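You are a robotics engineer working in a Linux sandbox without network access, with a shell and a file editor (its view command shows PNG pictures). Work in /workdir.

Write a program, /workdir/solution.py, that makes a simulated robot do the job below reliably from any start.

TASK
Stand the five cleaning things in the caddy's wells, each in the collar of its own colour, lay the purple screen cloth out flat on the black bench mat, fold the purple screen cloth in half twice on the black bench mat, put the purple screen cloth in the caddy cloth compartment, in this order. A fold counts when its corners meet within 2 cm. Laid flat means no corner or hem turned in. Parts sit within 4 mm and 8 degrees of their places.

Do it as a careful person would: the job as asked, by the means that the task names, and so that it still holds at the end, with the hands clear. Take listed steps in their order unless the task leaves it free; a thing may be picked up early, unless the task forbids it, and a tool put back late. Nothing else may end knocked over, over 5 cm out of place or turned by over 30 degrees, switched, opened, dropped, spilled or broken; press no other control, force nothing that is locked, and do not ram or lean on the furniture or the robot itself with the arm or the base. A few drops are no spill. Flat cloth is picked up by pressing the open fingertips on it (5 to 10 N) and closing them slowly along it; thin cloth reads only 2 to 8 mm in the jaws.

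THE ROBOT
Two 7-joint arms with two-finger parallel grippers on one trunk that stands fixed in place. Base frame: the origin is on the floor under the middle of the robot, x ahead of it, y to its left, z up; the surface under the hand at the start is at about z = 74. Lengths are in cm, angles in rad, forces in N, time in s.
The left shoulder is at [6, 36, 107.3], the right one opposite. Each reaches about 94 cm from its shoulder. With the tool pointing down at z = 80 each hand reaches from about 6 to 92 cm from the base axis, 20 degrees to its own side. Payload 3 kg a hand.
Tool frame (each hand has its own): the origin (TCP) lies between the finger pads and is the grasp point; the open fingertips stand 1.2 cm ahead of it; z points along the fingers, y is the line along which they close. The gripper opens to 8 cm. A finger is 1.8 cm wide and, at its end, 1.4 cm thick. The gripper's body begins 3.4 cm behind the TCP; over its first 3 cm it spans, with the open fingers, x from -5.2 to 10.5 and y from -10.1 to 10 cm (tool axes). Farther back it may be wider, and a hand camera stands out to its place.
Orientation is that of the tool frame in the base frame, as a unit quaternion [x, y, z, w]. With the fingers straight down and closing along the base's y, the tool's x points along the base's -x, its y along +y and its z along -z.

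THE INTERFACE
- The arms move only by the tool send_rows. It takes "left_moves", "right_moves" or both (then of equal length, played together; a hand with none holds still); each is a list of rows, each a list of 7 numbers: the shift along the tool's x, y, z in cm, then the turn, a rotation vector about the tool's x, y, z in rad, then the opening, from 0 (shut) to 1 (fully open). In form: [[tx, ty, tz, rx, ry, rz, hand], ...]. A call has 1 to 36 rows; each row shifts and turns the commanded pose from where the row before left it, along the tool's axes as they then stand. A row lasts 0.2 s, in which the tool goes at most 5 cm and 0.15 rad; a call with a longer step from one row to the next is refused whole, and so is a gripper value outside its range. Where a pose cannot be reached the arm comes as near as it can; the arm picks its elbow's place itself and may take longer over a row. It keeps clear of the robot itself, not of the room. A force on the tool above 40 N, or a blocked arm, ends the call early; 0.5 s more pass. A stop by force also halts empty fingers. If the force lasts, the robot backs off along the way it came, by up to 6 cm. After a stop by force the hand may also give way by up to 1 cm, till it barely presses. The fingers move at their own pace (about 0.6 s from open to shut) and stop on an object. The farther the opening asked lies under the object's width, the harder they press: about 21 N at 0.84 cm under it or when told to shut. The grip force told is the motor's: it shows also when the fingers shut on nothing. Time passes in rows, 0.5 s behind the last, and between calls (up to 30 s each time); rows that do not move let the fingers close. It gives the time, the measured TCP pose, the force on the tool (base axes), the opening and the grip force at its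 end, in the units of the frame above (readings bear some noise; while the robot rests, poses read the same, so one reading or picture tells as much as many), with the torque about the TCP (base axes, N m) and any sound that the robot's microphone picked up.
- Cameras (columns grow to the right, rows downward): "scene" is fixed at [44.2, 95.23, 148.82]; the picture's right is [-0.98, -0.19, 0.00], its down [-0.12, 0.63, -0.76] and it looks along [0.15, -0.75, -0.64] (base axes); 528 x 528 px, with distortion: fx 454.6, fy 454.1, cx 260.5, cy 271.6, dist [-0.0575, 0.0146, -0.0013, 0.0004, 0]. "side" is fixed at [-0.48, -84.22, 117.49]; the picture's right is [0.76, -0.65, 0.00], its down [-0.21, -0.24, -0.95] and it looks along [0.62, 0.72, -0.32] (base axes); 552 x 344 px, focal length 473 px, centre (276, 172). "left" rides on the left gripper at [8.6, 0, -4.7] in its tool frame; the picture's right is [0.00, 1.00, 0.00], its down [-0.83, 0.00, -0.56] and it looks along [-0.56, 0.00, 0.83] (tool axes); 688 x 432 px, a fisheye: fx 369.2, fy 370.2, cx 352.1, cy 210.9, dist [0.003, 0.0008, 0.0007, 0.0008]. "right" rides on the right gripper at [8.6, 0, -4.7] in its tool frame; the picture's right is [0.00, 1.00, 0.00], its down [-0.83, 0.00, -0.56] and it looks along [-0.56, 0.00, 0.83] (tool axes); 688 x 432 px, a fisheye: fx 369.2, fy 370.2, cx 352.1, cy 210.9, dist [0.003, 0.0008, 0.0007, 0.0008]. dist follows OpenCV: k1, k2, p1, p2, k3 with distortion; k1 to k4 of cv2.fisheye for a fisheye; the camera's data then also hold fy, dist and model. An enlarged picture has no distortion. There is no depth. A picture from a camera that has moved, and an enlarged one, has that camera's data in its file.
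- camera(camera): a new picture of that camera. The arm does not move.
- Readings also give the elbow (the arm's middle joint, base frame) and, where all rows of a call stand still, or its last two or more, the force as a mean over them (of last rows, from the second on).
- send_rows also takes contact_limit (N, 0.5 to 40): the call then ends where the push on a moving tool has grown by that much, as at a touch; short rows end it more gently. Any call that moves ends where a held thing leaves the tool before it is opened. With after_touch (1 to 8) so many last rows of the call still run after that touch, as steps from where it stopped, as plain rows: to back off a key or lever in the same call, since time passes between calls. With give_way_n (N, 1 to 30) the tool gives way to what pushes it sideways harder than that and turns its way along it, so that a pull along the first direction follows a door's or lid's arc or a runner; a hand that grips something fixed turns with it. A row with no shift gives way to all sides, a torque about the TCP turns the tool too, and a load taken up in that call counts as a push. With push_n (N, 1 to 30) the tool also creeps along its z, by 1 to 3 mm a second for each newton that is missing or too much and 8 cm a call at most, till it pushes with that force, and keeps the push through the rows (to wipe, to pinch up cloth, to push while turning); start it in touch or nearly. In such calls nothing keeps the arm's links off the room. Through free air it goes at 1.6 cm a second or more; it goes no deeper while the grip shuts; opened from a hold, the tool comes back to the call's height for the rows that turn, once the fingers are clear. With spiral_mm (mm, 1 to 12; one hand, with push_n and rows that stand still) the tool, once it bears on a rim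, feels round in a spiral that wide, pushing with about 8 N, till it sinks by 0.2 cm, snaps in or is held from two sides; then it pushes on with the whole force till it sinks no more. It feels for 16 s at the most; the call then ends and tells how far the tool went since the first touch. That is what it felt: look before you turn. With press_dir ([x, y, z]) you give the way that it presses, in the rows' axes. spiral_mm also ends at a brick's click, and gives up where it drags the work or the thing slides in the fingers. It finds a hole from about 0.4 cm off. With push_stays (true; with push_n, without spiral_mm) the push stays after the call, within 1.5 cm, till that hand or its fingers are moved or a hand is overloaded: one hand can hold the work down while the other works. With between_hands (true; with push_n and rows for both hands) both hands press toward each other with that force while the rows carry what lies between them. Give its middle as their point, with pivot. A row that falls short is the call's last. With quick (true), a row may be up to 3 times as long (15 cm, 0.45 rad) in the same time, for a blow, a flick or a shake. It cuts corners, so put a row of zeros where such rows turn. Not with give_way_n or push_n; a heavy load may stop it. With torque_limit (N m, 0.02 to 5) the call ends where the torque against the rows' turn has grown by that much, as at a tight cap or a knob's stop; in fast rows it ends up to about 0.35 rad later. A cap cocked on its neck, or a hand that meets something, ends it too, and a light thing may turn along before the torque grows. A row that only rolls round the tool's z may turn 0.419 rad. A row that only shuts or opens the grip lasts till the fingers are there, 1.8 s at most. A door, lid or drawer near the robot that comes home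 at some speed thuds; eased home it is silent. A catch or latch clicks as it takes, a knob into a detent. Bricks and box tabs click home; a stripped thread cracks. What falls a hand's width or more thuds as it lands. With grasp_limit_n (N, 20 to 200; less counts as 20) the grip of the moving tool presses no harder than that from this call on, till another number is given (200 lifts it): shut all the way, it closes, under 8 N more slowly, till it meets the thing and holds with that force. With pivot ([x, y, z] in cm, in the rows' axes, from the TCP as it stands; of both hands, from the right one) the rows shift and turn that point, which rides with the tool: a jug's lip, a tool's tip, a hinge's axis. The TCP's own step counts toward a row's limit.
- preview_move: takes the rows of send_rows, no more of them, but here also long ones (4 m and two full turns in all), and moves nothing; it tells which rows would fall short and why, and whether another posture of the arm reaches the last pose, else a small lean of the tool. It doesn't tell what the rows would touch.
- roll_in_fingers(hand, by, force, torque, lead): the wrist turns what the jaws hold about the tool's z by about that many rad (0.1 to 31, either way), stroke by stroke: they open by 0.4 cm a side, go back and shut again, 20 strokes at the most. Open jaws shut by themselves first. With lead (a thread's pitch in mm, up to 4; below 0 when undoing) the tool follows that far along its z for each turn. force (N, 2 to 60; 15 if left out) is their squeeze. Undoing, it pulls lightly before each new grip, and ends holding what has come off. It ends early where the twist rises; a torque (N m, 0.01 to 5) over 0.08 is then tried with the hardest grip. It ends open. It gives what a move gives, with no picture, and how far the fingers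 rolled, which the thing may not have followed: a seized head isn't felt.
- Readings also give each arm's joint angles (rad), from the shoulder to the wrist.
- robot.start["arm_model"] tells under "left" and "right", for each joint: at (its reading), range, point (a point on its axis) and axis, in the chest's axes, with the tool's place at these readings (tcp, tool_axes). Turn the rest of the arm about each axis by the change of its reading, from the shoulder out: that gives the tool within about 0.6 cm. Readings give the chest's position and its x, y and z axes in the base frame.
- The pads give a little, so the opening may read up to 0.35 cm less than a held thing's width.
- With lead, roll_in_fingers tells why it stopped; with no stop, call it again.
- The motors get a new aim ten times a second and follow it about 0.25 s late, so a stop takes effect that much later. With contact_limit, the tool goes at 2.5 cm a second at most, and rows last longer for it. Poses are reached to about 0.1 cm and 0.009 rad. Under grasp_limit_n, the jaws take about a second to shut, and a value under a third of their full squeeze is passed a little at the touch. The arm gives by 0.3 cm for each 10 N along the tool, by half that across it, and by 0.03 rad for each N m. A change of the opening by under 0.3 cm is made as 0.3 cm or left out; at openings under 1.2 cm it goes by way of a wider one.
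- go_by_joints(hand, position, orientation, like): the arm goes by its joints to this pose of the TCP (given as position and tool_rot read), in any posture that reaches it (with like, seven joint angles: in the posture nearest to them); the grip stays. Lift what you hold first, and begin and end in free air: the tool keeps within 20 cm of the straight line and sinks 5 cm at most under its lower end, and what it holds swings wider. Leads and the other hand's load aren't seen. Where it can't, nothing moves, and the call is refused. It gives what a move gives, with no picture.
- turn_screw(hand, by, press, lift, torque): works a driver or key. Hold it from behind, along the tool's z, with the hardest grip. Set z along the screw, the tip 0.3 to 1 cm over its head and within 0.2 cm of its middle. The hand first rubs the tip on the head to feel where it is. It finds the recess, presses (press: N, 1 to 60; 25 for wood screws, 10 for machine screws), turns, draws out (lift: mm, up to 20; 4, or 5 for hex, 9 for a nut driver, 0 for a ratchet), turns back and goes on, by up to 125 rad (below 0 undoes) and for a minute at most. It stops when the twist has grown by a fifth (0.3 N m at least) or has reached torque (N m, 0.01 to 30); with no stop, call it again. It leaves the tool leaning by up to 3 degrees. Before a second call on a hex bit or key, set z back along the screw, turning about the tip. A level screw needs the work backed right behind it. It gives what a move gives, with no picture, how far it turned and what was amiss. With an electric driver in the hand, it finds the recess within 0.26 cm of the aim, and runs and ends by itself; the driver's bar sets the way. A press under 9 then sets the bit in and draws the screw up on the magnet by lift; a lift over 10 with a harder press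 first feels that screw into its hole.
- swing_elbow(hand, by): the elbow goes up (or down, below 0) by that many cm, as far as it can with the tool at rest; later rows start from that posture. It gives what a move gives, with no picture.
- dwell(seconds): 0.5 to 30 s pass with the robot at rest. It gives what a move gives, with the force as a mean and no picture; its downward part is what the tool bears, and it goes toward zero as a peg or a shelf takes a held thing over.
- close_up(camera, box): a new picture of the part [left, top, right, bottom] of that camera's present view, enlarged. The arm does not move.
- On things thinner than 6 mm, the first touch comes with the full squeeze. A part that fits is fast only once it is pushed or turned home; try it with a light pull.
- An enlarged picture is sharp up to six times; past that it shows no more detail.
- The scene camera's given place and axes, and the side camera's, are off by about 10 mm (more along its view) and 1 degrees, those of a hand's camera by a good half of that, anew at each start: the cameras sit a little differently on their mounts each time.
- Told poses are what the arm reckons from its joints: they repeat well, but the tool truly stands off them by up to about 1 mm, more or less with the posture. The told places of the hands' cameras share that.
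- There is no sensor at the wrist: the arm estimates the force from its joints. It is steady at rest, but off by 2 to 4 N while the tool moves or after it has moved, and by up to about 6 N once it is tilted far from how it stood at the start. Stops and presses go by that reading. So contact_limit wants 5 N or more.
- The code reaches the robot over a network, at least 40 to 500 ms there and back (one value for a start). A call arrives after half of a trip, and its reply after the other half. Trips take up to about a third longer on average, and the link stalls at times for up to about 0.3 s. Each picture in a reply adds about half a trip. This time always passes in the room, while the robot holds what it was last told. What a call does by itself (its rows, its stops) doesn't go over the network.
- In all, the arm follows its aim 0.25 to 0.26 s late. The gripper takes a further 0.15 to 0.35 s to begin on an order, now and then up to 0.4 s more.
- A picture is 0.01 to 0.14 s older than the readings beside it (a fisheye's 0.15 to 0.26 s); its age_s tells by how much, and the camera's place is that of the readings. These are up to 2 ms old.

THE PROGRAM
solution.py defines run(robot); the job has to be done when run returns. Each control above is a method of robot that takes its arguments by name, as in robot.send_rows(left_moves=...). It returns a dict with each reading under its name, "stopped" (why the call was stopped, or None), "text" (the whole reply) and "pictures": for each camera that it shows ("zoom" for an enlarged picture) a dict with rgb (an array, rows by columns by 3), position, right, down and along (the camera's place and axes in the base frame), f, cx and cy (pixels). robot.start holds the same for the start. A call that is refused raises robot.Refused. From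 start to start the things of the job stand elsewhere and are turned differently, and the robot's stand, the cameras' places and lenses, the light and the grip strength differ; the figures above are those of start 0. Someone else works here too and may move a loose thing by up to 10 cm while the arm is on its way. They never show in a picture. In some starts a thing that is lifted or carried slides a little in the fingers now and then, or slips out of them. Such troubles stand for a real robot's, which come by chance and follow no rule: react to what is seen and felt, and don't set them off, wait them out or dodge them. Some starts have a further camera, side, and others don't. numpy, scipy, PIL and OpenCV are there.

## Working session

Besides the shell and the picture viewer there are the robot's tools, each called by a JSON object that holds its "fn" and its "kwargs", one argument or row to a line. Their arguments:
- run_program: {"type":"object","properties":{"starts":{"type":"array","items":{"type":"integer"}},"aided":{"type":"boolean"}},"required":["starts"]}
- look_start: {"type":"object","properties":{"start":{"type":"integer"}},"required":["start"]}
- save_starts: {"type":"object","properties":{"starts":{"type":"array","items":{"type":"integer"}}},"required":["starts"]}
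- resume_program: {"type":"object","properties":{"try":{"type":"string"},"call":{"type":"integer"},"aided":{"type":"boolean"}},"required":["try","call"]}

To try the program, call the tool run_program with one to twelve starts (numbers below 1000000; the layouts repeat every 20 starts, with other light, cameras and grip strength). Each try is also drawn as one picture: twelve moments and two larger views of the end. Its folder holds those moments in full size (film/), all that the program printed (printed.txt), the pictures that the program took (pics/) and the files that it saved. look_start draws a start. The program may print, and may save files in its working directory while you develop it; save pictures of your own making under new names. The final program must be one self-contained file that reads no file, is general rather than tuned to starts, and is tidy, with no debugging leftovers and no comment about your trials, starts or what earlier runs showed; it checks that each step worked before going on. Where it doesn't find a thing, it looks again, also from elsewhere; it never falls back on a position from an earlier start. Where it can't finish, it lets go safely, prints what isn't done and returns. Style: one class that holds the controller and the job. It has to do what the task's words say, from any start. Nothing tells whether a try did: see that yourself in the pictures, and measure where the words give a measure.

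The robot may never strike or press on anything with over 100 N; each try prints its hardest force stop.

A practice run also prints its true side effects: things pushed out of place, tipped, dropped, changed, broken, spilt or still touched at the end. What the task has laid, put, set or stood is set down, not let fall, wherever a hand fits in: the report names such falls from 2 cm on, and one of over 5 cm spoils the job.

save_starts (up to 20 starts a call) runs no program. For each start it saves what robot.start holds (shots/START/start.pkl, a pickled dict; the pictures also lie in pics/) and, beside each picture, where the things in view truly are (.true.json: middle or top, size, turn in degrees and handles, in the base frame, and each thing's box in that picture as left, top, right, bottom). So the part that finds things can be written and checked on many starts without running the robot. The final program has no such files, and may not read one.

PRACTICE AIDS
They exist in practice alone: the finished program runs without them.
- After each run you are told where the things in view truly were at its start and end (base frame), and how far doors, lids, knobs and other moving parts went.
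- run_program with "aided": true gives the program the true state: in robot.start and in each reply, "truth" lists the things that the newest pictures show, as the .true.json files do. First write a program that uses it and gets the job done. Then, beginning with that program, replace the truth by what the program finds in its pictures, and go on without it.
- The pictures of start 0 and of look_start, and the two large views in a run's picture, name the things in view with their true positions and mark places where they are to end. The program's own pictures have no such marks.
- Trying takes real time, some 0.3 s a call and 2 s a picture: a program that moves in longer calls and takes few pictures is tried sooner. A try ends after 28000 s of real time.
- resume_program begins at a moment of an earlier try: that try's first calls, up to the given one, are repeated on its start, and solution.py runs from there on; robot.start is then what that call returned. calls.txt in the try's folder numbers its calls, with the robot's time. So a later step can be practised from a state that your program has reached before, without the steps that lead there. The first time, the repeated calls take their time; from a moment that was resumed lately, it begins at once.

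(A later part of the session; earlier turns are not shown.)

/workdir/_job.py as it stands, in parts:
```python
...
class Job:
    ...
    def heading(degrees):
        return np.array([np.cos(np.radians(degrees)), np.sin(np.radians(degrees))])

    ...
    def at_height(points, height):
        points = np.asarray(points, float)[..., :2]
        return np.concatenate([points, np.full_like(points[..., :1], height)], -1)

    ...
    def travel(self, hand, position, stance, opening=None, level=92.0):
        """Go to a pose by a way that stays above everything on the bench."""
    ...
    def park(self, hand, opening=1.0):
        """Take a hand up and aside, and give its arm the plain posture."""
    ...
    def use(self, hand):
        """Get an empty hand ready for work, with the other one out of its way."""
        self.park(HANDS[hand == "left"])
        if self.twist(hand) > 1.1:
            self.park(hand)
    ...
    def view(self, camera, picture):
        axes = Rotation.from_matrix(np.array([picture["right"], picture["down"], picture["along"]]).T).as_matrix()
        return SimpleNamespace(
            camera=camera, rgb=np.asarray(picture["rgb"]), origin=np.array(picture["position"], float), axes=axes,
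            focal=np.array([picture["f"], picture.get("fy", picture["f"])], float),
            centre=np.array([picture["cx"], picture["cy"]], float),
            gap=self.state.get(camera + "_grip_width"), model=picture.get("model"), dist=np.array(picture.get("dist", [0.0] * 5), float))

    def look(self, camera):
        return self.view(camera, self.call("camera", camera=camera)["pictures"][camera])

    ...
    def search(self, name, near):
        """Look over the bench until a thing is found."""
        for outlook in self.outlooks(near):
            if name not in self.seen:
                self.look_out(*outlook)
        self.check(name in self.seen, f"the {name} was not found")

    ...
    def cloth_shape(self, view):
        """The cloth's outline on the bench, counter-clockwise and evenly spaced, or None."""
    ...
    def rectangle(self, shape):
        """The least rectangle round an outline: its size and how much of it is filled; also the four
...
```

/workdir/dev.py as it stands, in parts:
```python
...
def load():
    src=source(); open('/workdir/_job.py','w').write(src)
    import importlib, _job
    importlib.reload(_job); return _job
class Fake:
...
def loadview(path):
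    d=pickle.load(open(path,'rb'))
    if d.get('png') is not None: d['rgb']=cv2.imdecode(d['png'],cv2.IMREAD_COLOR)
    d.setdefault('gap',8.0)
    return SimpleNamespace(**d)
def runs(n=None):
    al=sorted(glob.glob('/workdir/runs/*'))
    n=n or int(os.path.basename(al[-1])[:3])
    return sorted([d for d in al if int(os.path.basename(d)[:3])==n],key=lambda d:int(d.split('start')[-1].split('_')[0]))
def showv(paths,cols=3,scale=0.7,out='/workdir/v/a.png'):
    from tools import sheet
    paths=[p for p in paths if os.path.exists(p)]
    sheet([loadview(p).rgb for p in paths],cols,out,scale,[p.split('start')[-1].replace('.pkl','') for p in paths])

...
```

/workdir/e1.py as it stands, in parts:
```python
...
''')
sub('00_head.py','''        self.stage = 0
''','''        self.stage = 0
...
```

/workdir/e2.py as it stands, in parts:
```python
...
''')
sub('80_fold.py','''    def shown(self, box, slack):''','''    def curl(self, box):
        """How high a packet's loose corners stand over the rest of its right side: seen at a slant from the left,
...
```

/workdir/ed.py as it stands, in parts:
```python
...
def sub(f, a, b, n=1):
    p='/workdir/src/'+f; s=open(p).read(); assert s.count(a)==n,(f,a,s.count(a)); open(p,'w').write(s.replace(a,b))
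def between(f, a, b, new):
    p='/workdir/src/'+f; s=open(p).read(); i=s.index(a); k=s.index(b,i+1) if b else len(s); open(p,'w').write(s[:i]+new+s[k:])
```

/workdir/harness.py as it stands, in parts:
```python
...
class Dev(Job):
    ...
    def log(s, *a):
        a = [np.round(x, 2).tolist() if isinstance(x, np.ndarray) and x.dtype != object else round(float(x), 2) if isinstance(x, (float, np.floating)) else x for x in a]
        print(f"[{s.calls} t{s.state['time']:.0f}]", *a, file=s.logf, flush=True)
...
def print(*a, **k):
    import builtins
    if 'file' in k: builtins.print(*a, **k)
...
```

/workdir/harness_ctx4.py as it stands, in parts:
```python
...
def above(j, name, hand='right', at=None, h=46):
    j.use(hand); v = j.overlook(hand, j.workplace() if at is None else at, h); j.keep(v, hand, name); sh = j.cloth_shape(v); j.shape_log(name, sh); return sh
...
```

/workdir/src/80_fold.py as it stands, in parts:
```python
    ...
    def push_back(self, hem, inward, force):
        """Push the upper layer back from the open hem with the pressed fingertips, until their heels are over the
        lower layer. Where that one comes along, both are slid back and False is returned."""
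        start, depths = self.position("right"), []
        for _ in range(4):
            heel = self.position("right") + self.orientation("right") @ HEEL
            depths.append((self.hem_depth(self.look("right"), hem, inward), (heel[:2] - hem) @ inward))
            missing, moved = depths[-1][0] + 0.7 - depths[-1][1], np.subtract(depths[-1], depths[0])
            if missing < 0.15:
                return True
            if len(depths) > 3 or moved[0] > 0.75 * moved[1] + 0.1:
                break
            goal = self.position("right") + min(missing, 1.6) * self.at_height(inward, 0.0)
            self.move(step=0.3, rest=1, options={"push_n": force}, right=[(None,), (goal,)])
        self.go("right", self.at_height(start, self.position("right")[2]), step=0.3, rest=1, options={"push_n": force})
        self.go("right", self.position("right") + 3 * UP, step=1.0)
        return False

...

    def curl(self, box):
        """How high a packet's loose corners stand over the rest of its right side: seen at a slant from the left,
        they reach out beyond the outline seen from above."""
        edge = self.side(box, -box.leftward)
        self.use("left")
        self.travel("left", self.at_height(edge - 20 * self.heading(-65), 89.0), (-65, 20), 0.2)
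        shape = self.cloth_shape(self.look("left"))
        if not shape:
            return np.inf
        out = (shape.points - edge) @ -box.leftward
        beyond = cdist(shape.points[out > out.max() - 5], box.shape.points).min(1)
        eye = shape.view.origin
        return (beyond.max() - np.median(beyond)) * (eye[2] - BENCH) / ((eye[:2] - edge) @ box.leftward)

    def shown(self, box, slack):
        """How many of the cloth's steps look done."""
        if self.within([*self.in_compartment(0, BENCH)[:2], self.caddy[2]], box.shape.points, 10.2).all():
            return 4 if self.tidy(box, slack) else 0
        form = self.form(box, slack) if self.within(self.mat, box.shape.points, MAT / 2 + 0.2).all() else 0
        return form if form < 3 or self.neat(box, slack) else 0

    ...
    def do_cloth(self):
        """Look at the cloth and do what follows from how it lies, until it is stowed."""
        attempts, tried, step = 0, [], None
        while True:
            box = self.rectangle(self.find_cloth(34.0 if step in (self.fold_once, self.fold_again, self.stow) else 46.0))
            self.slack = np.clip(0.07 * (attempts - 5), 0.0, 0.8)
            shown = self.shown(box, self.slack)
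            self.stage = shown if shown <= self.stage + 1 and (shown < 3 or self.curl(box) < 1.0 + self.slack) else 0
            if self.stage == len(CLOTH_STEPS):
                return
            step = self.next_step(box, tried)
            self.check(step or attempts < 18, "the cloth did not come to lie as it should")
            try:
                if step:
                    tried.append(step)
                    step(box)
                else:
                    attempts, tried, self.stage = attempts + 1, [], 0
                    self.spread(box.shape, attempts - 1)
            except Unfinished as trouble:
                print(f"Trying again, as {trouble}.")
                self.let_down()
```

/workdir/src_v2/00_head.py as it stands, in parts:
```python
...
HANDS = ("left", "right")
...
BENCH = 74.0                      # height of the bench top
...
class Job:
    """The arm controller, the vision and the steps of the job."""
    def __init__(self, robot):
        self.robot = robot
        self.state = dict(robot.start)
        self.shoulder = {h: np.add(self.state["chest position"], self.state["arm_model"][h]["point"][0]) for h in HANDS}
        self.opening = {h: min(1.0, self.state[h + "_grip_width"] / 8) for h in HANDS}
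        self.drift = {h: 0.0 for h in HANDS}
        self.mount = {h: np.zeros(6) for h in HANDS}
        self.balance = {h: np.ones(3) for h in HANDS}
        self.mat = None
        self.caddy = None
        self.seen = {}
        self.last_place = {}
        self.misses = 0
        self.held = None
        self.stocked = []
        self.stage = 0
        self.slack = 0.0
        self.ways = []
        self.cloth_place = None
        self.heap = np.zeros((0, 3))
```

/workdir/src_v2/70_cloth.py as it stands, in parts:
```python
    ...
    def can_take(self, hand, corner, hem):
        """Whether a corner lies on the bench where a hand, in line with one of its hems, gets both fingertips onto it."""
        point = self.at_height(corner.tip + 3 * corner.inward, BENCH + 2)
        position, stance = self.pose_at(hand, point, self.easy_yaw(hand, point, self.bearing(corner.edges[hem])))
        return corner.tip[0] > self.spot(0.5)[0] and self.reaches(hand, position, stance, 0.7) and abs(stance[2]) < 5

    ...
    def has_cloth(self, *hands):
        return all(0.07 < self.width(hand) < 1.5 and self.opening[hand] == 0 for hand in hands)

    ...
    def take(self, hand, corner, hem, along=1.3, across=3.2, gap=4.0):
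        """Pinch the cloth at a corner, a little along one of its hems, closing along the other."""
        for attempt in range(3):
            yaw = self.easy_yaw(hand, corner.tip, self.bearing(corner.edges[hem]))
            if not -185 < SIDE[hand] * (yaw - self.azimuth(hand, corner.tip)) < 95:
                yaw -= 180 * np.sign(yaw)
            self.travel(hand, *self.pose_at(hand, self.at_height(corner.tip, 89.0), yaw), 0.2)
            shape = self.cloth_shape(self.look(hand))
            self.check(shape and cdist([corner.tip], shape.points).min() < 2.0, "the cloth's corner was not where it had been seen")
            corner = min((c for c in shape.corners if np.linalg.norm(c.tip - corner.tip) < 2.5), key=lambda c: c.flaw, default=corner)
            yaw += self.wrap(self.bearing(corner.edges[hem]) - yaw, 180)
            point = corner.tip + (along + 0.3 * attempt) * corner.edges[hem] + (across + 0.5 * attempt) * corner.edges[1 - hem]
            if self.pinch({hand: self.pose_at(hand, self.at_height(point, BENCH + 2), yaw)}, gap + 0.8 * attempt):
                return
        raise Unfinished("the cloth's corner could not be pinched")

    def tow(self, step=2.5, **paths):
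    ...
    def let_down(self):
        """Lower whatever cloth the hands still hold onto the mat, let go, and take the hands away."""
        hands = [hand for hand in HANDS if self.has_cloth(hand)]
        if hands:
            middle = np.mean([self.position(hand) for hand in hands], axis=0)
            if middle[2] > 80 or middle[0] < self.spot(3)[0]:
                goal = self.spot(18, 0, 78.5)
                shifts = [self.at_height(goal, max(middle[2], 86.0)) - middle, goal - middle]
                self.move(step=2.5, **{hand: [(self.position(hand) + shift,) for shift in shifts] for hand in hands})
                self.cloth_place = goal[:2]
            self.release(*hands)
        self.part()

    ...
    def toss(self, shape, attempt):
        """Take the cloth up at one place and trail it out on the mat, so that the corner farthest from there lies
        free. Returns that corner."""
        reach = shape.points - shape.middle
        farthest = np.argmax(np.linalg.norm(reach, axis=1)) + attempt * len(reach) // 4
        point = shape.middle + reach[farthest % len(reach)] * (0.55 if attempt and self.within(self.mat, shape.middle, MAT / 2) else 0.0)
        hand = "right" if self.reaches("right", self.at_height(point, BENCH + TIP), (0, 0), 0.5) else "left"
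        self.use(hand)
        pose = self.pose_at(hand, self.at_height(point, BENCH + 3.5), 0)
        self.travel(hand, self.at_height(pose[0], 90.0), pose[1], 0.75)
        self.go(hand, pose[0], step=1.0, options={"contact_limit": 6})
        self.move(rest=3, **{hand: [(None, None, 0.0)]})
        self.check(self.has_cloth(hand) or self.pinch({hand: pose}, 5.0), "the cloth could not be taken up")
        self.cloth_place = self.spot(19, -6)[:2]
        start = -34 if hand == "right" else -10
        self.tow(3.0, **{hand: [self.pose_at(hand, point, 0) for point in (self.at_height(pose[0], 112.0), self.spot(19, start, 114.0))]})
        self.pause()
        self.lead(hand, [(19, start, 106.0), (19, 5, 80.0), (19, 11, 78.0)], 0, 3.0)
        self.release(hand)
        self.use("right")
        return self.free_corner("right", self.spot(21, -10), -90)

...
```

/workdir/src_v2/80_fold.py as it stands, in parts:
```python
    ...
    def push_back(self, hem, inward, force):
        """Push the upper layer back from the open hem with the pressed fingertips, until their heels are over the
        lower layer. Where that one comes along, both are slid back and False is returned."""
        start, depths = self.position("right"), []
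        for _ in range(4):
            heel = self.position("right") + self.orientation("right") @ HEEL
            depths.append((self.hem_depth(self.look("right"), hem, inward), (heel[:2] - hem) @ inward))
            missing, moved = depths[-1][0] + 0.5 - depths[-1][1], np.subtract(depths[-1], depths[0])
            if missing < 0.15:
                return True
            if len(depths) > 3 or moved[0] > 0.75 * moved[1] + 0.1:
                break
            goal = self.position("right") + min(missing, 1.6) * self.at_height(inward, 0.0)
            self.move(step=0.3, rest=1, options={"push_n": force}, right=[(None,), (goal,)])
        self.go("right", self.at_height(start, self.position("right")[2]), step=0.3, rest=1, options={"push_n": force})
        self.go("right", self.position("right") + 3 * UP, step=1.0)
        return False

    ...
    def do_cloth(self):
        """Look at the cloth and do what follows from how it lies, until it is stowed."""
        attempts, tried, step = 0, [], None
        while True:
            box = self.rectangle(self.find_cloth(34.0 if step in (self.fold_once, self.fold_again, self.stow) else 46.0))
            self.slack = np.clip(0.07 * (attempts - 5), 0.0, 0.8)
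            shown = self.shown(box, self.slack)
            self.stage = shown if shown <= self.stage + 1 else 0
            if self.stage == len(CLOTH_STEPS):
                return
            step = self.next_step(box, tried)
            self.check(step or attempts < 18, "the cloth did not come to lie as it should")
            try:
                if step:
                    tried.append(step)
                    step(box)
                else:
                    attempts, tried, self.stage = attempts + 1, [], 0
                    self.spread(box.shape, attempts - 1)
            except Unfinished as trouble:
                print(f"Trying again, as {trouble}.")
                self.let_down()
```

```bash
cd /workdir && sed -n 1,32p runs/069_start422/log.txt | cut -c1-220; echo; grep -n "" runs/069_start425/log.txt | sed -n '/^.*\[1[1-9][0-9] /,/\[225/p' | cut -c1-230 | head -60; python3 - <<'EOF'
from dev import *
fs=sorted(glob.glob('runs/069_start422/v[0-9]*.pkl')); print([os.path.basename(f) for f in fs][:20])
showv([f for f in fs if 28<=int(os.path.basename(f)[1:4])<=66][:9],3,0.8)
EOF
```

```text
[21 t32] BOX 0 at [62.8, -38.2] size [14.7, 16.9] fill 0.68 gaps [0.3, 2.2, 0.6, 1.6] | open 0.23 top 80.2 d [8.0, 9.9, 10.3, 11.4, 13.7, 20.2] z 75.7
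[31 t66]   trailing [63.3, -18.9] 88 0.7 dist 7.5 err 1.9
[31 t66] TOSS done
[33 t72] TROUBLE the cloth's corner was not where it had been seen
[36 t79] BOX 0 at [62.4, -5.2] size [17.9, 22.0] fill 0.74 gaps [1.2, 0.3, 0.8, 0.1] | open 0.35 top 78.2 d [7.6, 11.3, 13.0, 16.1, 16.6, 16.9] z 75.5
[36 t79]   best ([70.9, -7.2], 0.8, 0.08, 'err', 6.7) 5
[39 t88] TROUBLE the cloth's corner was not where it had been seen
[42 t97] BOX 0 at [62.5, -5.0] size [17.8, 21.8] fill 0.74 gaps [1.2, 0.2, 0.9, 0.1] | open 0.35 top 78.2 d [7.6, 11.3, 13.0, 16.1, 16.6, 16.9] z 75.5
[42 t97]   best ([71.1, -6.9], 0.8, 0.08, 'err', 6.9) 5
[44 t105] TROUBLE the cloth's corner was not where it had been seen
[47 t114] BOX 0 at [62.4, -5.0] size [17.8, 21.7] fill 0.74 gaps [1.2, 0.3, 1.0, 0.0] | open 0.35 top 78.2 d [7.6, 11.3, 13.0, 16.1, 16.6, 16.9] z 75.5
[47 t114]   best ([71.1, -6.9], 0.7, 0.09, 'err', 6.9) 5
[49 t122] TROUBLE the cloth's corner was not where it had been seen
[52 t131] BOX 0 at [62.4, -5.0] size [17.8, 21.8] fill 0.74 gaps [1.2, 0.3, 1.0, 0.0] | open 0.35 top 78.2 d [7.6, 11.3, 13.0, 16.1, 16.6, 16.9] z 75.5
[60 t155] pinch FAILED r 0.0 32.0
[62 t159] TROUBLE the cloth could not be taken up
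[65 t163] BOX 0 at [62.5, -5.9] size [18.5, 20.8] fill 0.74 gaps [1.7, 0.0, 0.9, 0.2] | open 0.35 top 78.0 d [8.5, 9.8, 11.9, 15.9, 17.0, 18.1] z 75.1
[65 t163]   best ([64.6, -19.2], 0.7, 0.1, 'err', 1.8) 5
[67 t169] TROUBLE the cloth's corner was not where it had been seen
[70 t176] BOX 0 at [62.5, -5.9] size [18.5, 20.9] fill 0.75 gaps [1.7, 0.0, 0.9, 0.2] | open 0.35 top 78.0 d [8.5, 9.8, 11.9, 15.9, 17.0, 18.1] z 75.1
[70 t176]   best ([64.5, -19.3], 0.8, 0.09, 'err', 1.8) 5
[72 t182] TROUBLE the cloth's corner was not where it had been seen
[75 t189] BOX 0 at [62.5, -5.9] size [18.6, 21.0] fill 0.74 gaps [1.7, 0.1, 0.9, 0.2] | open 0.35 top 78.0 d [8.5, 9.8, 11.9, 15.9, 17.0, 18.1] z 75.1
[75 t189]   best ([71.1, -9.4], 0.9, 0.08, 'err', 6.9) 5
[77 t197] TROUBLE the cloth's corner was not where it had been seen
[80 t206] BOX 0 at [62.5, -6.0] size [18.6, 20.9] fill 0.74 gaps [1.6, 0.1, 0.8, 0.2] | open 0.35 top 78.0 d [8.5, 9.8, 11.9, 15.9, 17.0, 18.1] z 75.1
[88 t230] pinch FAILED r 0.0 31.8
[90 t235] TROUBLE the cloth could not be taken up
[93 t238] BOX 0 at [62.6, -7.4] size [19.2, 20.6] fill 0.73 gaps [1.9, 0.3, 0.8, 0.1] | open 0.36 top 77.9 d [8.9, 9.4, 11.2, 16.1, 17.0, 18.7] z 74.8
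[93 t238]   best ([71.3, -12.1], 0.8, 0.07, 'err', 7.2) 5
[95 t246] TROUBLE the cloth's corner was not where it had been seen
[98 t255] BOX 0 at [62.7, -7.4] size [19.3, 20.5] fill 0.73 gaps [1.9, 0.2, 0.8, 0.2] | open 0.36 top 77.9 d [8.9, 9.4, 11.2, 16.1, 17.0, 18.7] z 74.8

18:[113 t258]   HEM 0.18 heel -0.89
19:[113 t258]   LAY4 push (0.3 0.0 0.7) (0.0 31.2 0.0) (0.2 31.2 0.0) max 31.2
20:[115 t260]   HEM 0.54 heel 0.68
21:[115 t260]   LAY4 push (0.3 0.3 0.6) (-0.1 30.8 0.0) (0.1 31.2 0.0) max 31.2
22:[117 t262]   HEM 0.82 heel 1.23
23:[117 t262]   LAY4 push (0.3 0.4 0.6) (-0.1 30.6 0.0) (0.1 31.1 0.0) max 31.1
24:[119 t263]   HEM 1.06 heel 1.49
25:[119 t263]   LAY4 push (0.3 0.5 0.6) (-0.1 30.5 0.0) (0.1 31.0 0.0) max 31.0
26:[121 t267]   PUSH_BACK False
27:[125 t271]   HEM -1.02 heel -0.58
28:[125 t271]   LAY4 push (0.2 0.3 0.5) (0.3 31.0 0.0) (0.6 31.3 0.0) max 31.3
29:[127 t272]   HEM -1.02 heel -0.34
30:[127 t272]   LAY4 push (0.2 0.3 0.5) (0.3 31.0 0.0) (0.6 31.3 0.0) max 31.3
31:[127 t272]   PUSH_BACK True
32:[128 t275]   LAY4 rocked (0.2 0.4 0.6) (0.3 31.0 0.0) (0.6 31.3 0.0) max 31.3
33:[134 t291] pinch ok l 0.22 21.8 r 0.3 33.1
34:[138 t309]   LAY4 held (0.4 0.5 -0.4) (-0.3 0.5 0.1) (-0.2 0.2 0.1) max 0.9
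35:[138 t309]    widths 0.22 0.3 22.6 32.6
36:[145 t319] FOLD_AGAIN done
37:[148 t328] BOX 3 at [50.9, -5.5] size [16.4, 16.4] fill 0.96 gaps [0.2, 0.5, 0.1, 0.4] | open 0.27 top 75.3 d [0.3, 0.4, 0.7, 0.8, 0.8, 0.8] z 74.5
38:[148 t328]   LAY4 box (0.4 0.5 -0.4) (-0.3 0.6 0.0) (-0.2 0.2 0.0) max 0.8
39:[148 t328]   neat False 0.17
40:[148 t328]   best ([42.7, 2.5], 0.8, 0.09, 'err', 15.4) 4
41:[158 t358] STOP stopped in row 25 (right hand): the force on the tool passed its limit at 40 N (the readings are from after the stop); the command
42:[158 t358] TROUBLE the cloth was lost on the way
43:[164 t369] BOX 0 at [51.7, -31.6] size [13.1, 34.3] fill 0.63 gaps [2.0, 0.1, 2.6, 1.4] | open 0.28 top 78.4 d [1.8, 5.1, 21.7, 22.8, 26.0, 27.0] z 75.6
44:[164 t369]   best ([56.1, -14.5], 1.2, 0.16, 'err', 1.5) 4
45:[178 t403]   trailing [58.3, -19.4] 81 1.8 dist 28.2 err 11.2
46:[178 t403] TROUBLE the opposite corner did not lie free
47:[184 t417] BOX 0 at [51.6, -34.8] size [12.5, 30.4] fill 0.69 gaps [1.6, 1.0, 0.1, 0.7] | open 0.27 top 79.4 d [3.9, 5.3, 23.4, 23.5, 27.6, 27.7] z 77.9
48:[184 t417]   best ([45.2, -26.9], 1.1, 0.11, 'err', 0.3) 6
49:[192 t437] TROUBLE the cloth was lost on the way
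50:[195 t443] BOX 0 at [52.6, 6.7] size [19.6, 15.2] fill 0.63 gaps [0.4, 0.8, 1.8, 1.1] | open 0.2 top 80.9 d [5.4, 7.2, 9.2, 11.8, 15.5, 20.0] z 77.1
51:[205 t478]   trailing [47.2, -27.0] 62 3.0 dist 18.7 err 0.1
52:[205 t478] TOSS done
53:[215 t505] STOP stopped in row 25 (right hand): the force on the tool passed its limit at 40 N (the readings are from after the stop); the command
54:[215 t505] TROUBLE the cloth was lost on the way
55:[220 t515] BOX 0 at [51.9, -29.2] size [16.3, 39.6] fill 0.54 gaps [1.5, 0.8, 1.3, 0.9] | open 0.36 top 77.8 d [15.4, 16.8, 20.1, 23.7, 25.0, 39.4] z 74.3
56:[220 t515]   best ([43.5, -26.2], 1.0, 0.1, 'err', 0.3) 4
57:[232 t545]   trailing [55.5, -9.8] 89 0.8 dist 37.5 err 0.4
58:[239 t559] HOLD_ACROSS done
59:[242 t574]   stretch 38.86 0.18 0.22
60:[250 t590]   trailing [50.1, -4.3] 88 1.5 dist 26.6 err 0.6
61:[257 t604] HOLD_ALONG done
62:[259 t613]   stretch 27.63 0.22 0.18
63:[269 t636] BOX 0 at [47.7, -4.9] size [24.3, 31.6] fill 0.96 gaps [0.3, 0.3, 0.4, 0.1] | open 0.77 top 74.7 d [25.1, 25.5, 30.0, 30.8, 39.5, 39.6] z 74.3
64:[278 t654] DRAW_BACK done
65:[278 t654] LAY done
66:[281 t659] BOX 1 at [57.5, -5.1] size [32.3, 31.8] fill 0.96 gaps [0.2, 0.5, 0.4, 0.3] | open 0.99 top 74.9 d [30.7, 30.9, 31.5, 31.5, 43.8, 44.3] z 74.3
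67:[288 t676] pinch ok l 0.18 33.2 r 0.18 32.8
68:[294 t694] FOLD_ONCE done
69:[297 t703] BOX 2 at [51.5, -5.0] size [16.4, 32.0] fill 0.96 gaps [0.3, 0.5, 0.2, 0.1] | open 0.51 top 74.8 d [0.2, 0.5, 31.2, 31.2, 31.4, 31.4] z 74.6
70:[297 t703]   LAY4 strip (0.1 0.2 0.1) (0.0 31.4 0.1) (0.3 31.4 0.5) max 31.4
71:[302 t709]   HEM 0.18 heel -0.91
72:[302 t709]   LAY4 push (0.1 0.2 0.1) (0.0 31.4 0.1) (0.3 31.4 0.5) max 31.4
73:[304 t711]   HEM 0.46 heel 0.66
74:[304 t711]   LAY4 push (0.2 0.7 0.1) (0.0 31.3 0.0) (0.2 30.8 0.3) max 31.3
75:[306 t713]   HEM 0.94 heel 1.16
76:[306 t713]   LAY4 push (0.2 0.9 0.1) (0.0 31.0 0.0) (0.2 30.4 0.3) max 31.0
77:[308 t714]   HEM 1.46 heel 1.68
['v002_left.pkl', 'v003_right.pkl', 'v005_left.pkl', 'v006_right.pkl', 'v008_left.pkl', 'v009_right.pkl', 'v011_left.pkl', 'v012_right.pkl', 'v014_left.pkl', 'v015_right.pkl', 'v018_left.pkl', 'v021_right.pkl', 'v031_right.pkl', 'v033_right.pkl', 'v036_right.pkl', 'v039_right.pkl', 'v042_right.pkl', 'v044_right.pkl', 'v047_right.pkl', 'v049_right.pkl']
```

View /workdir/v/a.png

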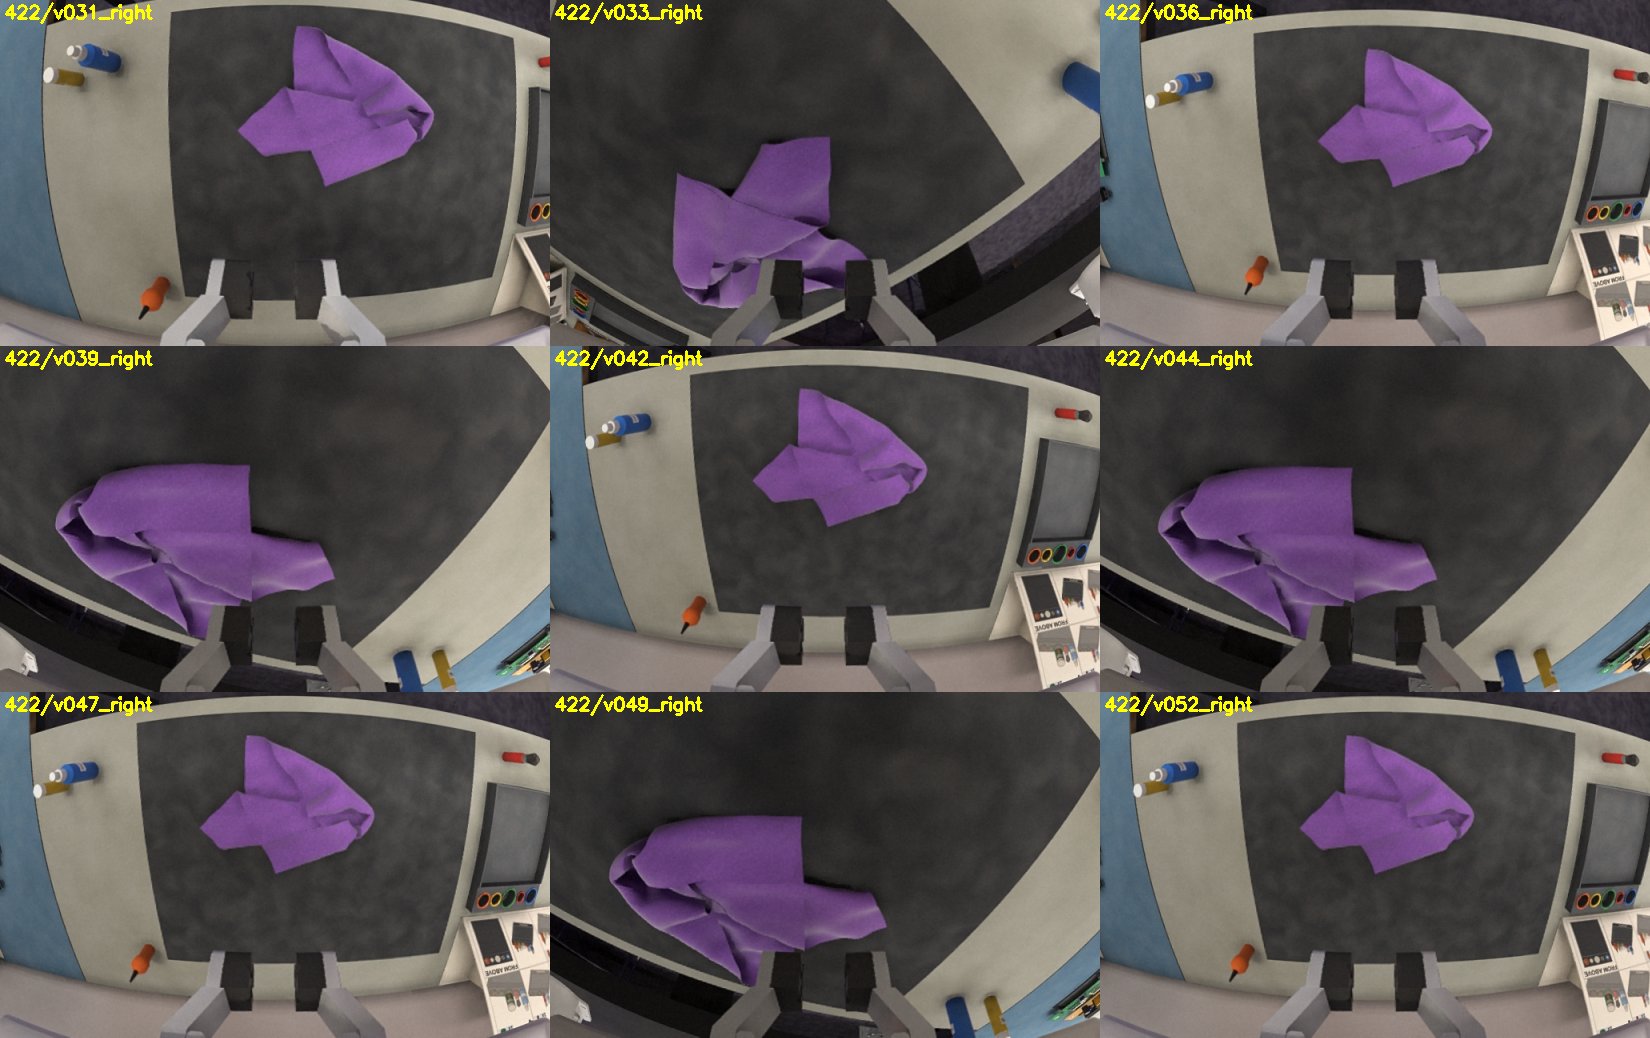

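```bash
cd /workdir && grep -A14 "^\[255 " runs/069_start423/log.txt | cut -c1-230 | tail -14; grep "^\[155 " runs/069_start423/log.txt | cut -c1-220; echo; grep -A22 "^\[112 " runs/069_start432/log.txt | grep -v LAY4| cut -c1-200 | head -22; echo;  grep -A28 "^\[118 " runs/069_start429/log.txt | cut -c1-200 | head -34; python3 - <<'EOF'
from dev import *
import re
def pick(d,ks): return [f for f in sorted(glob.glob(f'runs/{d}/v[0-9]*.pkl')) if int(os.path.basename(f)[1:4]) in ks]
showv(pick('069_start423',[155,270,296])+pick('069_start425',[148,164,220])+pick('069_start429',[159,162,181])+pick('069_start432',[146])+pick('069_start434',[147])+pick('069_start427',[190]),3,0.8)
EOF
```

```text
[263 t686] DRAW_BACK done
[263 t686] LAY done
[270 t696] BOX 0 at [66.1, 4.3] size [32.2, 31.9] fill 0.8 gaps [0.5, 2.9, 0.3, 3.2] | open 0.82 top 75.9 d [21.8, 29.7, 30.3, 31.6, 34.4, 44.6] z 74.7
[270 t696]   best ([55.7, 22.8], 0.8, 0.07, 'err', 0.1) 4
[280 t720] NOTE ['left hand out of reach, approached as far as the arm can: row 6 (row 6: the arm would meet the other arm; short by 1.8 cm and 0.017 rad)']
[280 t720] TROUBLE a hand did not reach the cloth
[282 t723] NOTE ['right hand out of reach, approached as far as the arm can: row 1 (row 1: the arm would meet the other arm; short by 1.8 cm and 0.0 rad)']
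[283 t724] NOTE ['right hand out of reach, approached as far as the arm can: row 1 (row 1: the arm would meet the other arm; short by 3.7 cm and 0.0 rad)']
[284 t725] NOTE ['right hand out of reach, approached as far as the arm can: row 1 (row 1: the arm would meet the other arm; short by 1.8 cm and 0.0 rad)']
[285 t726] NOTE ['right hand out of reach, approached as far as the arm can: row 1 (row 1: the arm would meet the other arm; short by 2.1 cm and 0.0 rad)']
[286 t727] NOTE ['right hand out of reach, approached as far as the arm can: row 1 (row 1: the arm would meet the other arm; short by 3.5 cm and 0.0 rad)']
[287 t728] NOTE ['right hand out of reach, approached as far as the arm can: row 2 (row 2: the arm would meet the other arm; short by 1.9 cm and 0.0 rad)']
[296 t749] BOX 0 at [66.1, 4.4] size [32.7, 31.4] fill 0.81 gaps [0.4, 2.9, 0.5, 2.7] | open 0.83 top 75.9 d [21.8, 29.9, 30.3, 31.4, 34.5, 44.5] z 74.7
[296 t749]   best ([55.9, 23.0], 0.8, 0.17, 'err', 0.1) 4
[155 t381] BOX 0 at [68.5, 54.6] size [18.1, 18.0] fill 0.86 gaps [1.2, 0.4, 1.4, 1.3] | open 0.27 top 76.6 d [0.4, 1.1, 1.1, 4.0, 4.0, 4.4] z 74.7
[155 t381]   LAY4 box (-0.7 0.9 -0.1) (0.2 0.3 -0.1) (1.8 4.0 -0.1) max 4.4
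[155 t381]   best None 4

[112 t275] BOX 2 at [60.5, -1.9] size [16.3, 32.4] fill 0.95 gaps [0.2, 0.5, 0.2, 0.2] | open 0.52 top 74.7 d [0.1, 0.3, 31.4, 31.4, 31.4, 31.4] z 74.7
[117 t282]   HEM 0.1 heel -0.84
[119 t284]   HEM 0.38 heel 0.7
[121 t286]   HEM 0.62 heel 1.0
[123 t288]   HEM 0.86 heel 1.4
[125 t292]   PUSH_BACK False
[129 t296]   HEM -1.02 heel -0.6
[131 t298]   HEM -0.98 heel -0.37
[131 t298]   PUSH_BACK True
[138 t321] pinch FAILED l 0.0 20.5 r 0.34 26.1
[141 t326] TROUBLE the folded cloth could not be pinched
[146 t337] BOX 0 at [59.5, -2.1] size [16.6, 28.8] fill 0.93 gaps [0.3, 0.6, 0.4, 0.3] | open 0.44 top 77.0 d [0.4, 0.5, 27.4, 27.6, 27.7, 27.9] z 74.6
[146 t337]   best ([67.1, -16.4], 0.9, 0.08, 'err', 15.4) 4
[159 t376]   trailing [59.5, -18.6] 80 2.1 dist 25.6 err 0.5
[159 t376] TROUBLE the opposite corner did not lie free
[165 t390] BOX 0 at [63.4, -31.5] size [16.2, 28.1] fill 0.75 gaps [0.4, 1.4, 1.2, 1.6] | open 0.33 top 78.5 d [1.3, 3.8, 14.9, 15.5, 16.1, 16.5] z 75.5

[118 t275] BOX 2 at [51.4, -4.9] size [16.5, 32.4] fill 0.95 gaps [0.4, 0.8, 0.4, 0.2] | open 0.5 top 74.7 d [0.1, 0.4, 31.1, 31.2, 31.4, 31.5] z 74.2
[118 t275]   LAY4 strip (0.0 -0.1 0.0) (-0.3 31.1 0.0) (-0.5 31.4 0.1) max 31.5
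[123 t282]   HEM 0.22 heel -0.98
[123 t282]   LAY4 push (0.0 -0.1 0.0) (-0.3 31.1 0.0) (-0.5 31.4 0.1) max 31.5
[125 t284]   HEM 0.54 heel 0.57
[125 t284]   LAY4 push (0.0 0.2 0.1) (-0.3 31.0 0.0) (-0.5 31.0 0.1) max 31.0
[127 t286]   HEM 0.86 heel 1.3
[127 t286]   LAY4 push (0.0 0.3 0.1) (-0.3 30.9 0.0) (-0.5 30.9 0.1) max 30.9
[129 t287]   HEM 1.02 heel 1.56
[129 t287]   LAY4 push (0.0 0.4 0.1) (-0.3 30.8 0.0) (-0.5 30.8 0.1) max 30.8
[131 t291]   PUSH_BACK False
[135 t294]   HEM -0.82 heel -0.63
[135 t294]   LAY4 push (0.0 0.3 0.1) (-0.1 31.3 0.0) (-0.3 31.3 0.1) max 31.3
[137 t296]   HEM -0.94 heel -0.11
[137 t296]   LAY4 push (0.0 0.3 0.1) (-0.1 31.3 0.0) (-0.3 31.3 0.1) max 31.3
[137 t296]   PUSH_BACK True
[138 t298]   LAY4 rocked (-0.1 0.4 0.1) (-0.1 31.3 0.0) (-0.3 31.3 0.1) max 31.3
[144 t315] pinch ok l 0.2 30.1 r 0.28 29.5
[148 t332]   LAY4 held (-0.5 1.3 -0.3) (-1.6 1.2 0.0) (-1.7 1.5 0.0) max 2.3
[148 t332]    widths 0.2 0.28 30.4 30.7
[154 t340] FOLD_AGAIN done
[159 t357] BOX 3 at [45.7, -5.5] size [16.4, 17.0] fill 0.95 gaps [0.3, 1.2, 0.7, 1.1] | open 0.26 top 75.8 d [0.4, 1.2, 1.2, 1.3, 1.9, 2.2] z 74.4
[159 t357]   LAY4 box (-0.4 1.1 -0.3) (-1.6 1.1 0.0) (-1.6 1.5 0.0) max 2.2
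[159 t357]   neat True 0.23
[162 t363] CURL 1.57 z [74.1, 74.4, 74.4, 74.4] dz 0.3 spread 2.19 [37.4, 4.21, 89.12] [-65.0, 20.0, -0.0]
[166 t369] BOX 3 at [45.6, -5.5] size [16.4, 17.0] fill 0.94 gaps [0.3, 1.2, 0.7, 0.9] | open 0.26 top 75.8 d [0.4, 1.2, 1.2, 1.3, 1.9, 2.2] z 74.4
[166 t369]   LAY4 box (-0.4 1.1 -0.3) (-1.6 1.1 0.0) (-1.6 1.5 0.0) max 2.2
[166 t369]   neat True 0.26
[173 t383] pinch ok l 0.28 30.4
[177 t398] STOW done
```

View /workdir/v/a.png

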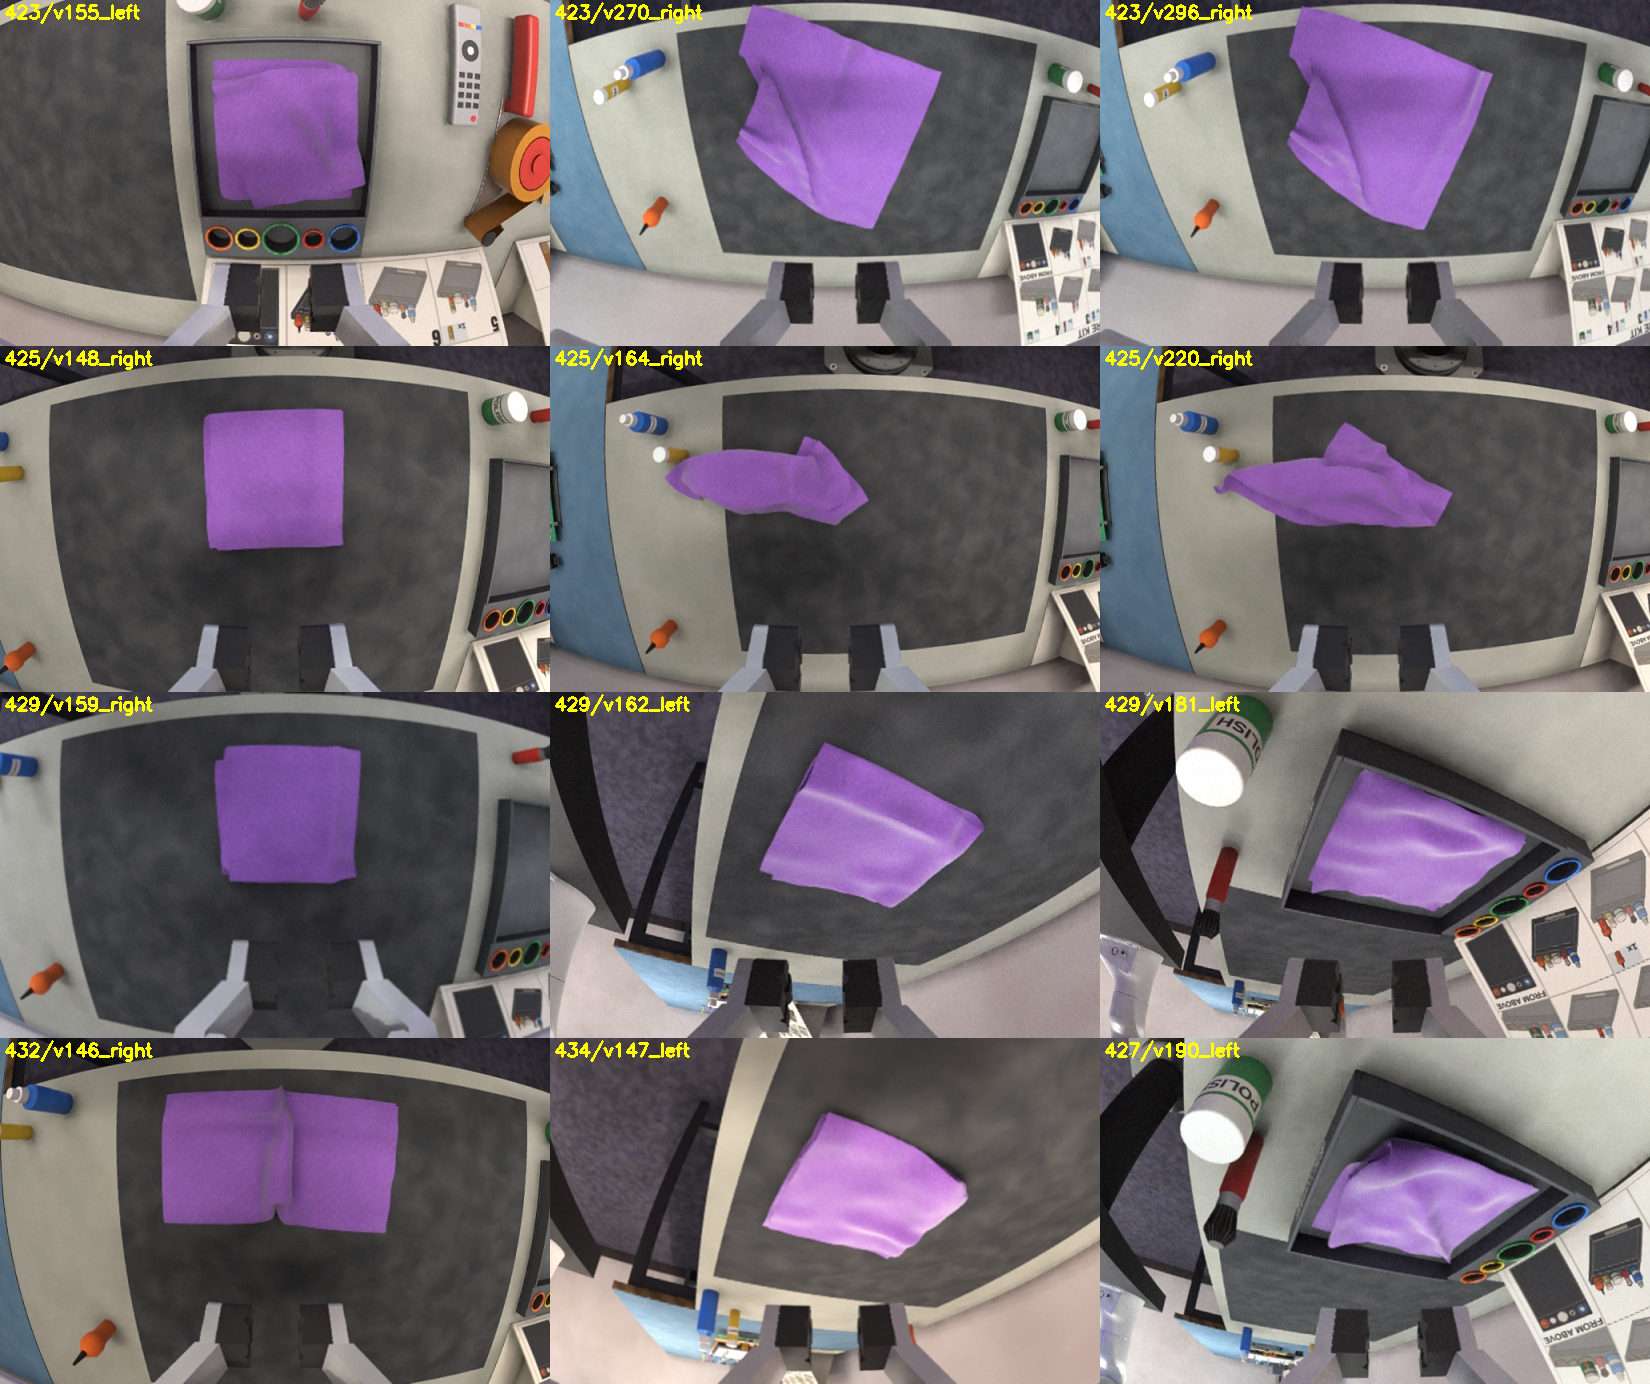

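```bash
cd /workdir && cat > e3.py <<'EOF'
from ed import *
sub('80_fold.py','depths[-1][0] + 0.7 - depths[-1][1]','depths[-1][0] + 0.5 - depths[-1][1]')
between('80_fold.py','    def curl(self, box):','    def shown(','''    def curl(self, box, tip):
        """How high a packet's loose corners stand over the rest of its right side: seen at a slant from the left,
        they reach out beyond the outline seen from above."""
        edge = self.side(box, -box.leftward)
        self.use("left")
        self.travel("left", self.at_height(edge - 20 * self.heading(-65), 89.0), (-65, 20), 0.2)
        shape = self.cloth_shape(self.look("left"))
        if not shape:
            return np.inf
        out = (shape.points - edge) @ -box.leftward
        side, eye = shape.points[out > min(out.max(), 0.0) - 1.0], shape.view.origin
        beyond = cdist(side, box.shape.points).min(1)
        rise = beyond[np.abs((side - tip) @ box.inward) < 5].max(initial=0.0) - np.median(beyond)
        return rise * (eye[2] - BENCH) / ((eye[:2] - edge) @ box.leftward)

''')
sub('80_fold.py','''            self.stage = shown if shown <= self.stage + 1 and (shown < 3 or self.curl(box) < 1.0 + self.slack) else 0
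''','''            self.stage = shown if shown <= self.stage + 1 else 0
            if self.stage > 2 and self.curl(box, box.tips[1 if self.stage == 3 else 3]) > 1.0 + self.slack:
                self.stage = 0
''')
sub('00_head.py','''        self.ways = []
''','''        self.ways = []
        self.missed_corners = []
''')
sub('70_cloth.py','''        """Whether a corner lies on the bench where a hand, in line with one of its hems, gets both fingertips onto it."""
''','''        """Whether a corner lies on the bench where a hand, in line with one of its hems, gets both fingertips onto it."""
        if any(np.linalg.norm(corner.tip - tip) < 2.0 for tip in self.missed_corners):
            return False
''')
sub('70_cloth.py','''closing along the other."""
        for attempt in range(3):
''','''closing along the other."""
        self.missed_corners.append(corner.tip)
        for attempt in range(3):
''')
sub('70_cloth.py','''gap + 0.8 * attempt):
                return
''','''gap + 0.8 * attempt):
                self.missed_corners.clear()
                return
''')
sub('70_cloth.py','+ attempt * len(reach) // 4','+ int(0.3 * attempt * len(reach))')
sub('70_cloth.py','''        hands = [hand for hand in HANDS if self.has_cloth(hand)]
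        if hands:
''','''        hands = [hand for hand in HANDS if self.has_cloth(hand)]
        if len(hands) == 1:
            self.park(HANDS[hands[0] == "left"])
        if hands:
''')
EOF
python3 e3.py && cat > ev5.py <<'EOF'
from dev import *
import re
J=load()
for d in runs(int(sys.argv[1])):
    fs={int(os.path.basename(f)[1:4]):f for f in glob.glob(d+'/v[0-9]*.pkl')}
    for l in open(d+'/log.txt'):
        if 'CURL' in l:
            c=int(l[1:].split()[0]); k=max(x for x in fs if x<c)
            v=loadview(fs[k]); j=J.Job(Fake(0)); j.mount,j.mat,j.balance,j.caddy=v.mount,v.mat,v.balance,v.caddy
            b=j.rectangle(j.cloth_shape(v)); j.use=j.travel=lambda *a:None; j.look=lambda h: loadview(fs[c])
            st=b.middle[1]>j.mat[1]+30
            print(d[-3:],c,'stowed' if st else 'mat','%.2f'%j.curl(b,b.tips[3 if st else 1]),re.search(r'CURL (\S+)',l)[1],re.search(r'dz \S+ spread \S+',l)[0])
EOF
python3 ev5.py 69
```

```text
420 142 mat 0.04 0.52 dz 0.2 spread 1.62
420 160 stowed 0.35 0.4 dz 0.2 spread 1.32
420 174 stowed 0.27 1.26 dz 0.3 spread 1.23
420 188 stowed 1.84 1.82 dz 0.2 spread 1.32
421 140 mat 0.05 0.48 dz 0.2 spread 1.49
421 158 stowed 0.25 0.27 dz 0.2 spread 0.86
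421 172 stowed 0.90 0.91 dz 0.6 spread 1.12
421 186 stowed 0.87 1.71 dz 0.3 spread 1.33
423 139 mat 0.18 0.21 dz 0.4 spread 1.14
424 182 mat -0.01 0.58 dz 0.2 spread 1.07
424 200 stowed 0.31 0.53 dz 0.2 spread 0.91
424 214 stowed 0.55 0.58 dz 0.3 spread 1.0
424 228 stowed 0.38 0.61 dz 0.3 spread 1.37
427 144 mat 0.23 0.26 dz 0.3 spread 1.4
427 162 stowed 0.19 0.24 dz 0.3 spread 1.24
427 176 stowed 0.58 1.67 dz 0.8 spread 1.64
427 190 stowed 1.38 1.93 dz 1.4 spread 2.28
429 162 mat 0.06 1.57 dz 0.3 spread 2.19
429 181 stowed 0.67 1.31 dz 0.7 spread 2.09
429 195 stowed 0.57 1.65 dz 0.7 spread 1.64
429 209 stowed 0.67 1.7 dz 0.7 spread 1.05
430 136 mat 0.09 0.41 dz 0.3 spread 1.05
430 154 stowed 0.41 0.53 dz 0.3 spread 0.9
430 168 stowed 0.42 0.64 dz 0.3 spread 0.86
430 182 stowed 0.36 0.52 dz 0.3 spread 0.99
434 147 mat 0.02 0.81 dz 0.3 spread 1.16
434 165 stowed 0.38 0.53 dz 0.3 spread 0.46
434 179 stowed 0.01 1.25 dz 0.3 spread 0.44
434 193 stowed 1.37 1.35 dz 0.3 spread 0.79
439 176 mat 0.14 0.35 dz 0.4 spread 1.57
439 194 stowed 0.36 0.46 dz 0.5 spread 1.49
439 208 stowed 0.61 0.65 dz 0.4 spread 1.56
439 222 stowed 0.45 1.14 dz 0.5 spread 1.69
```

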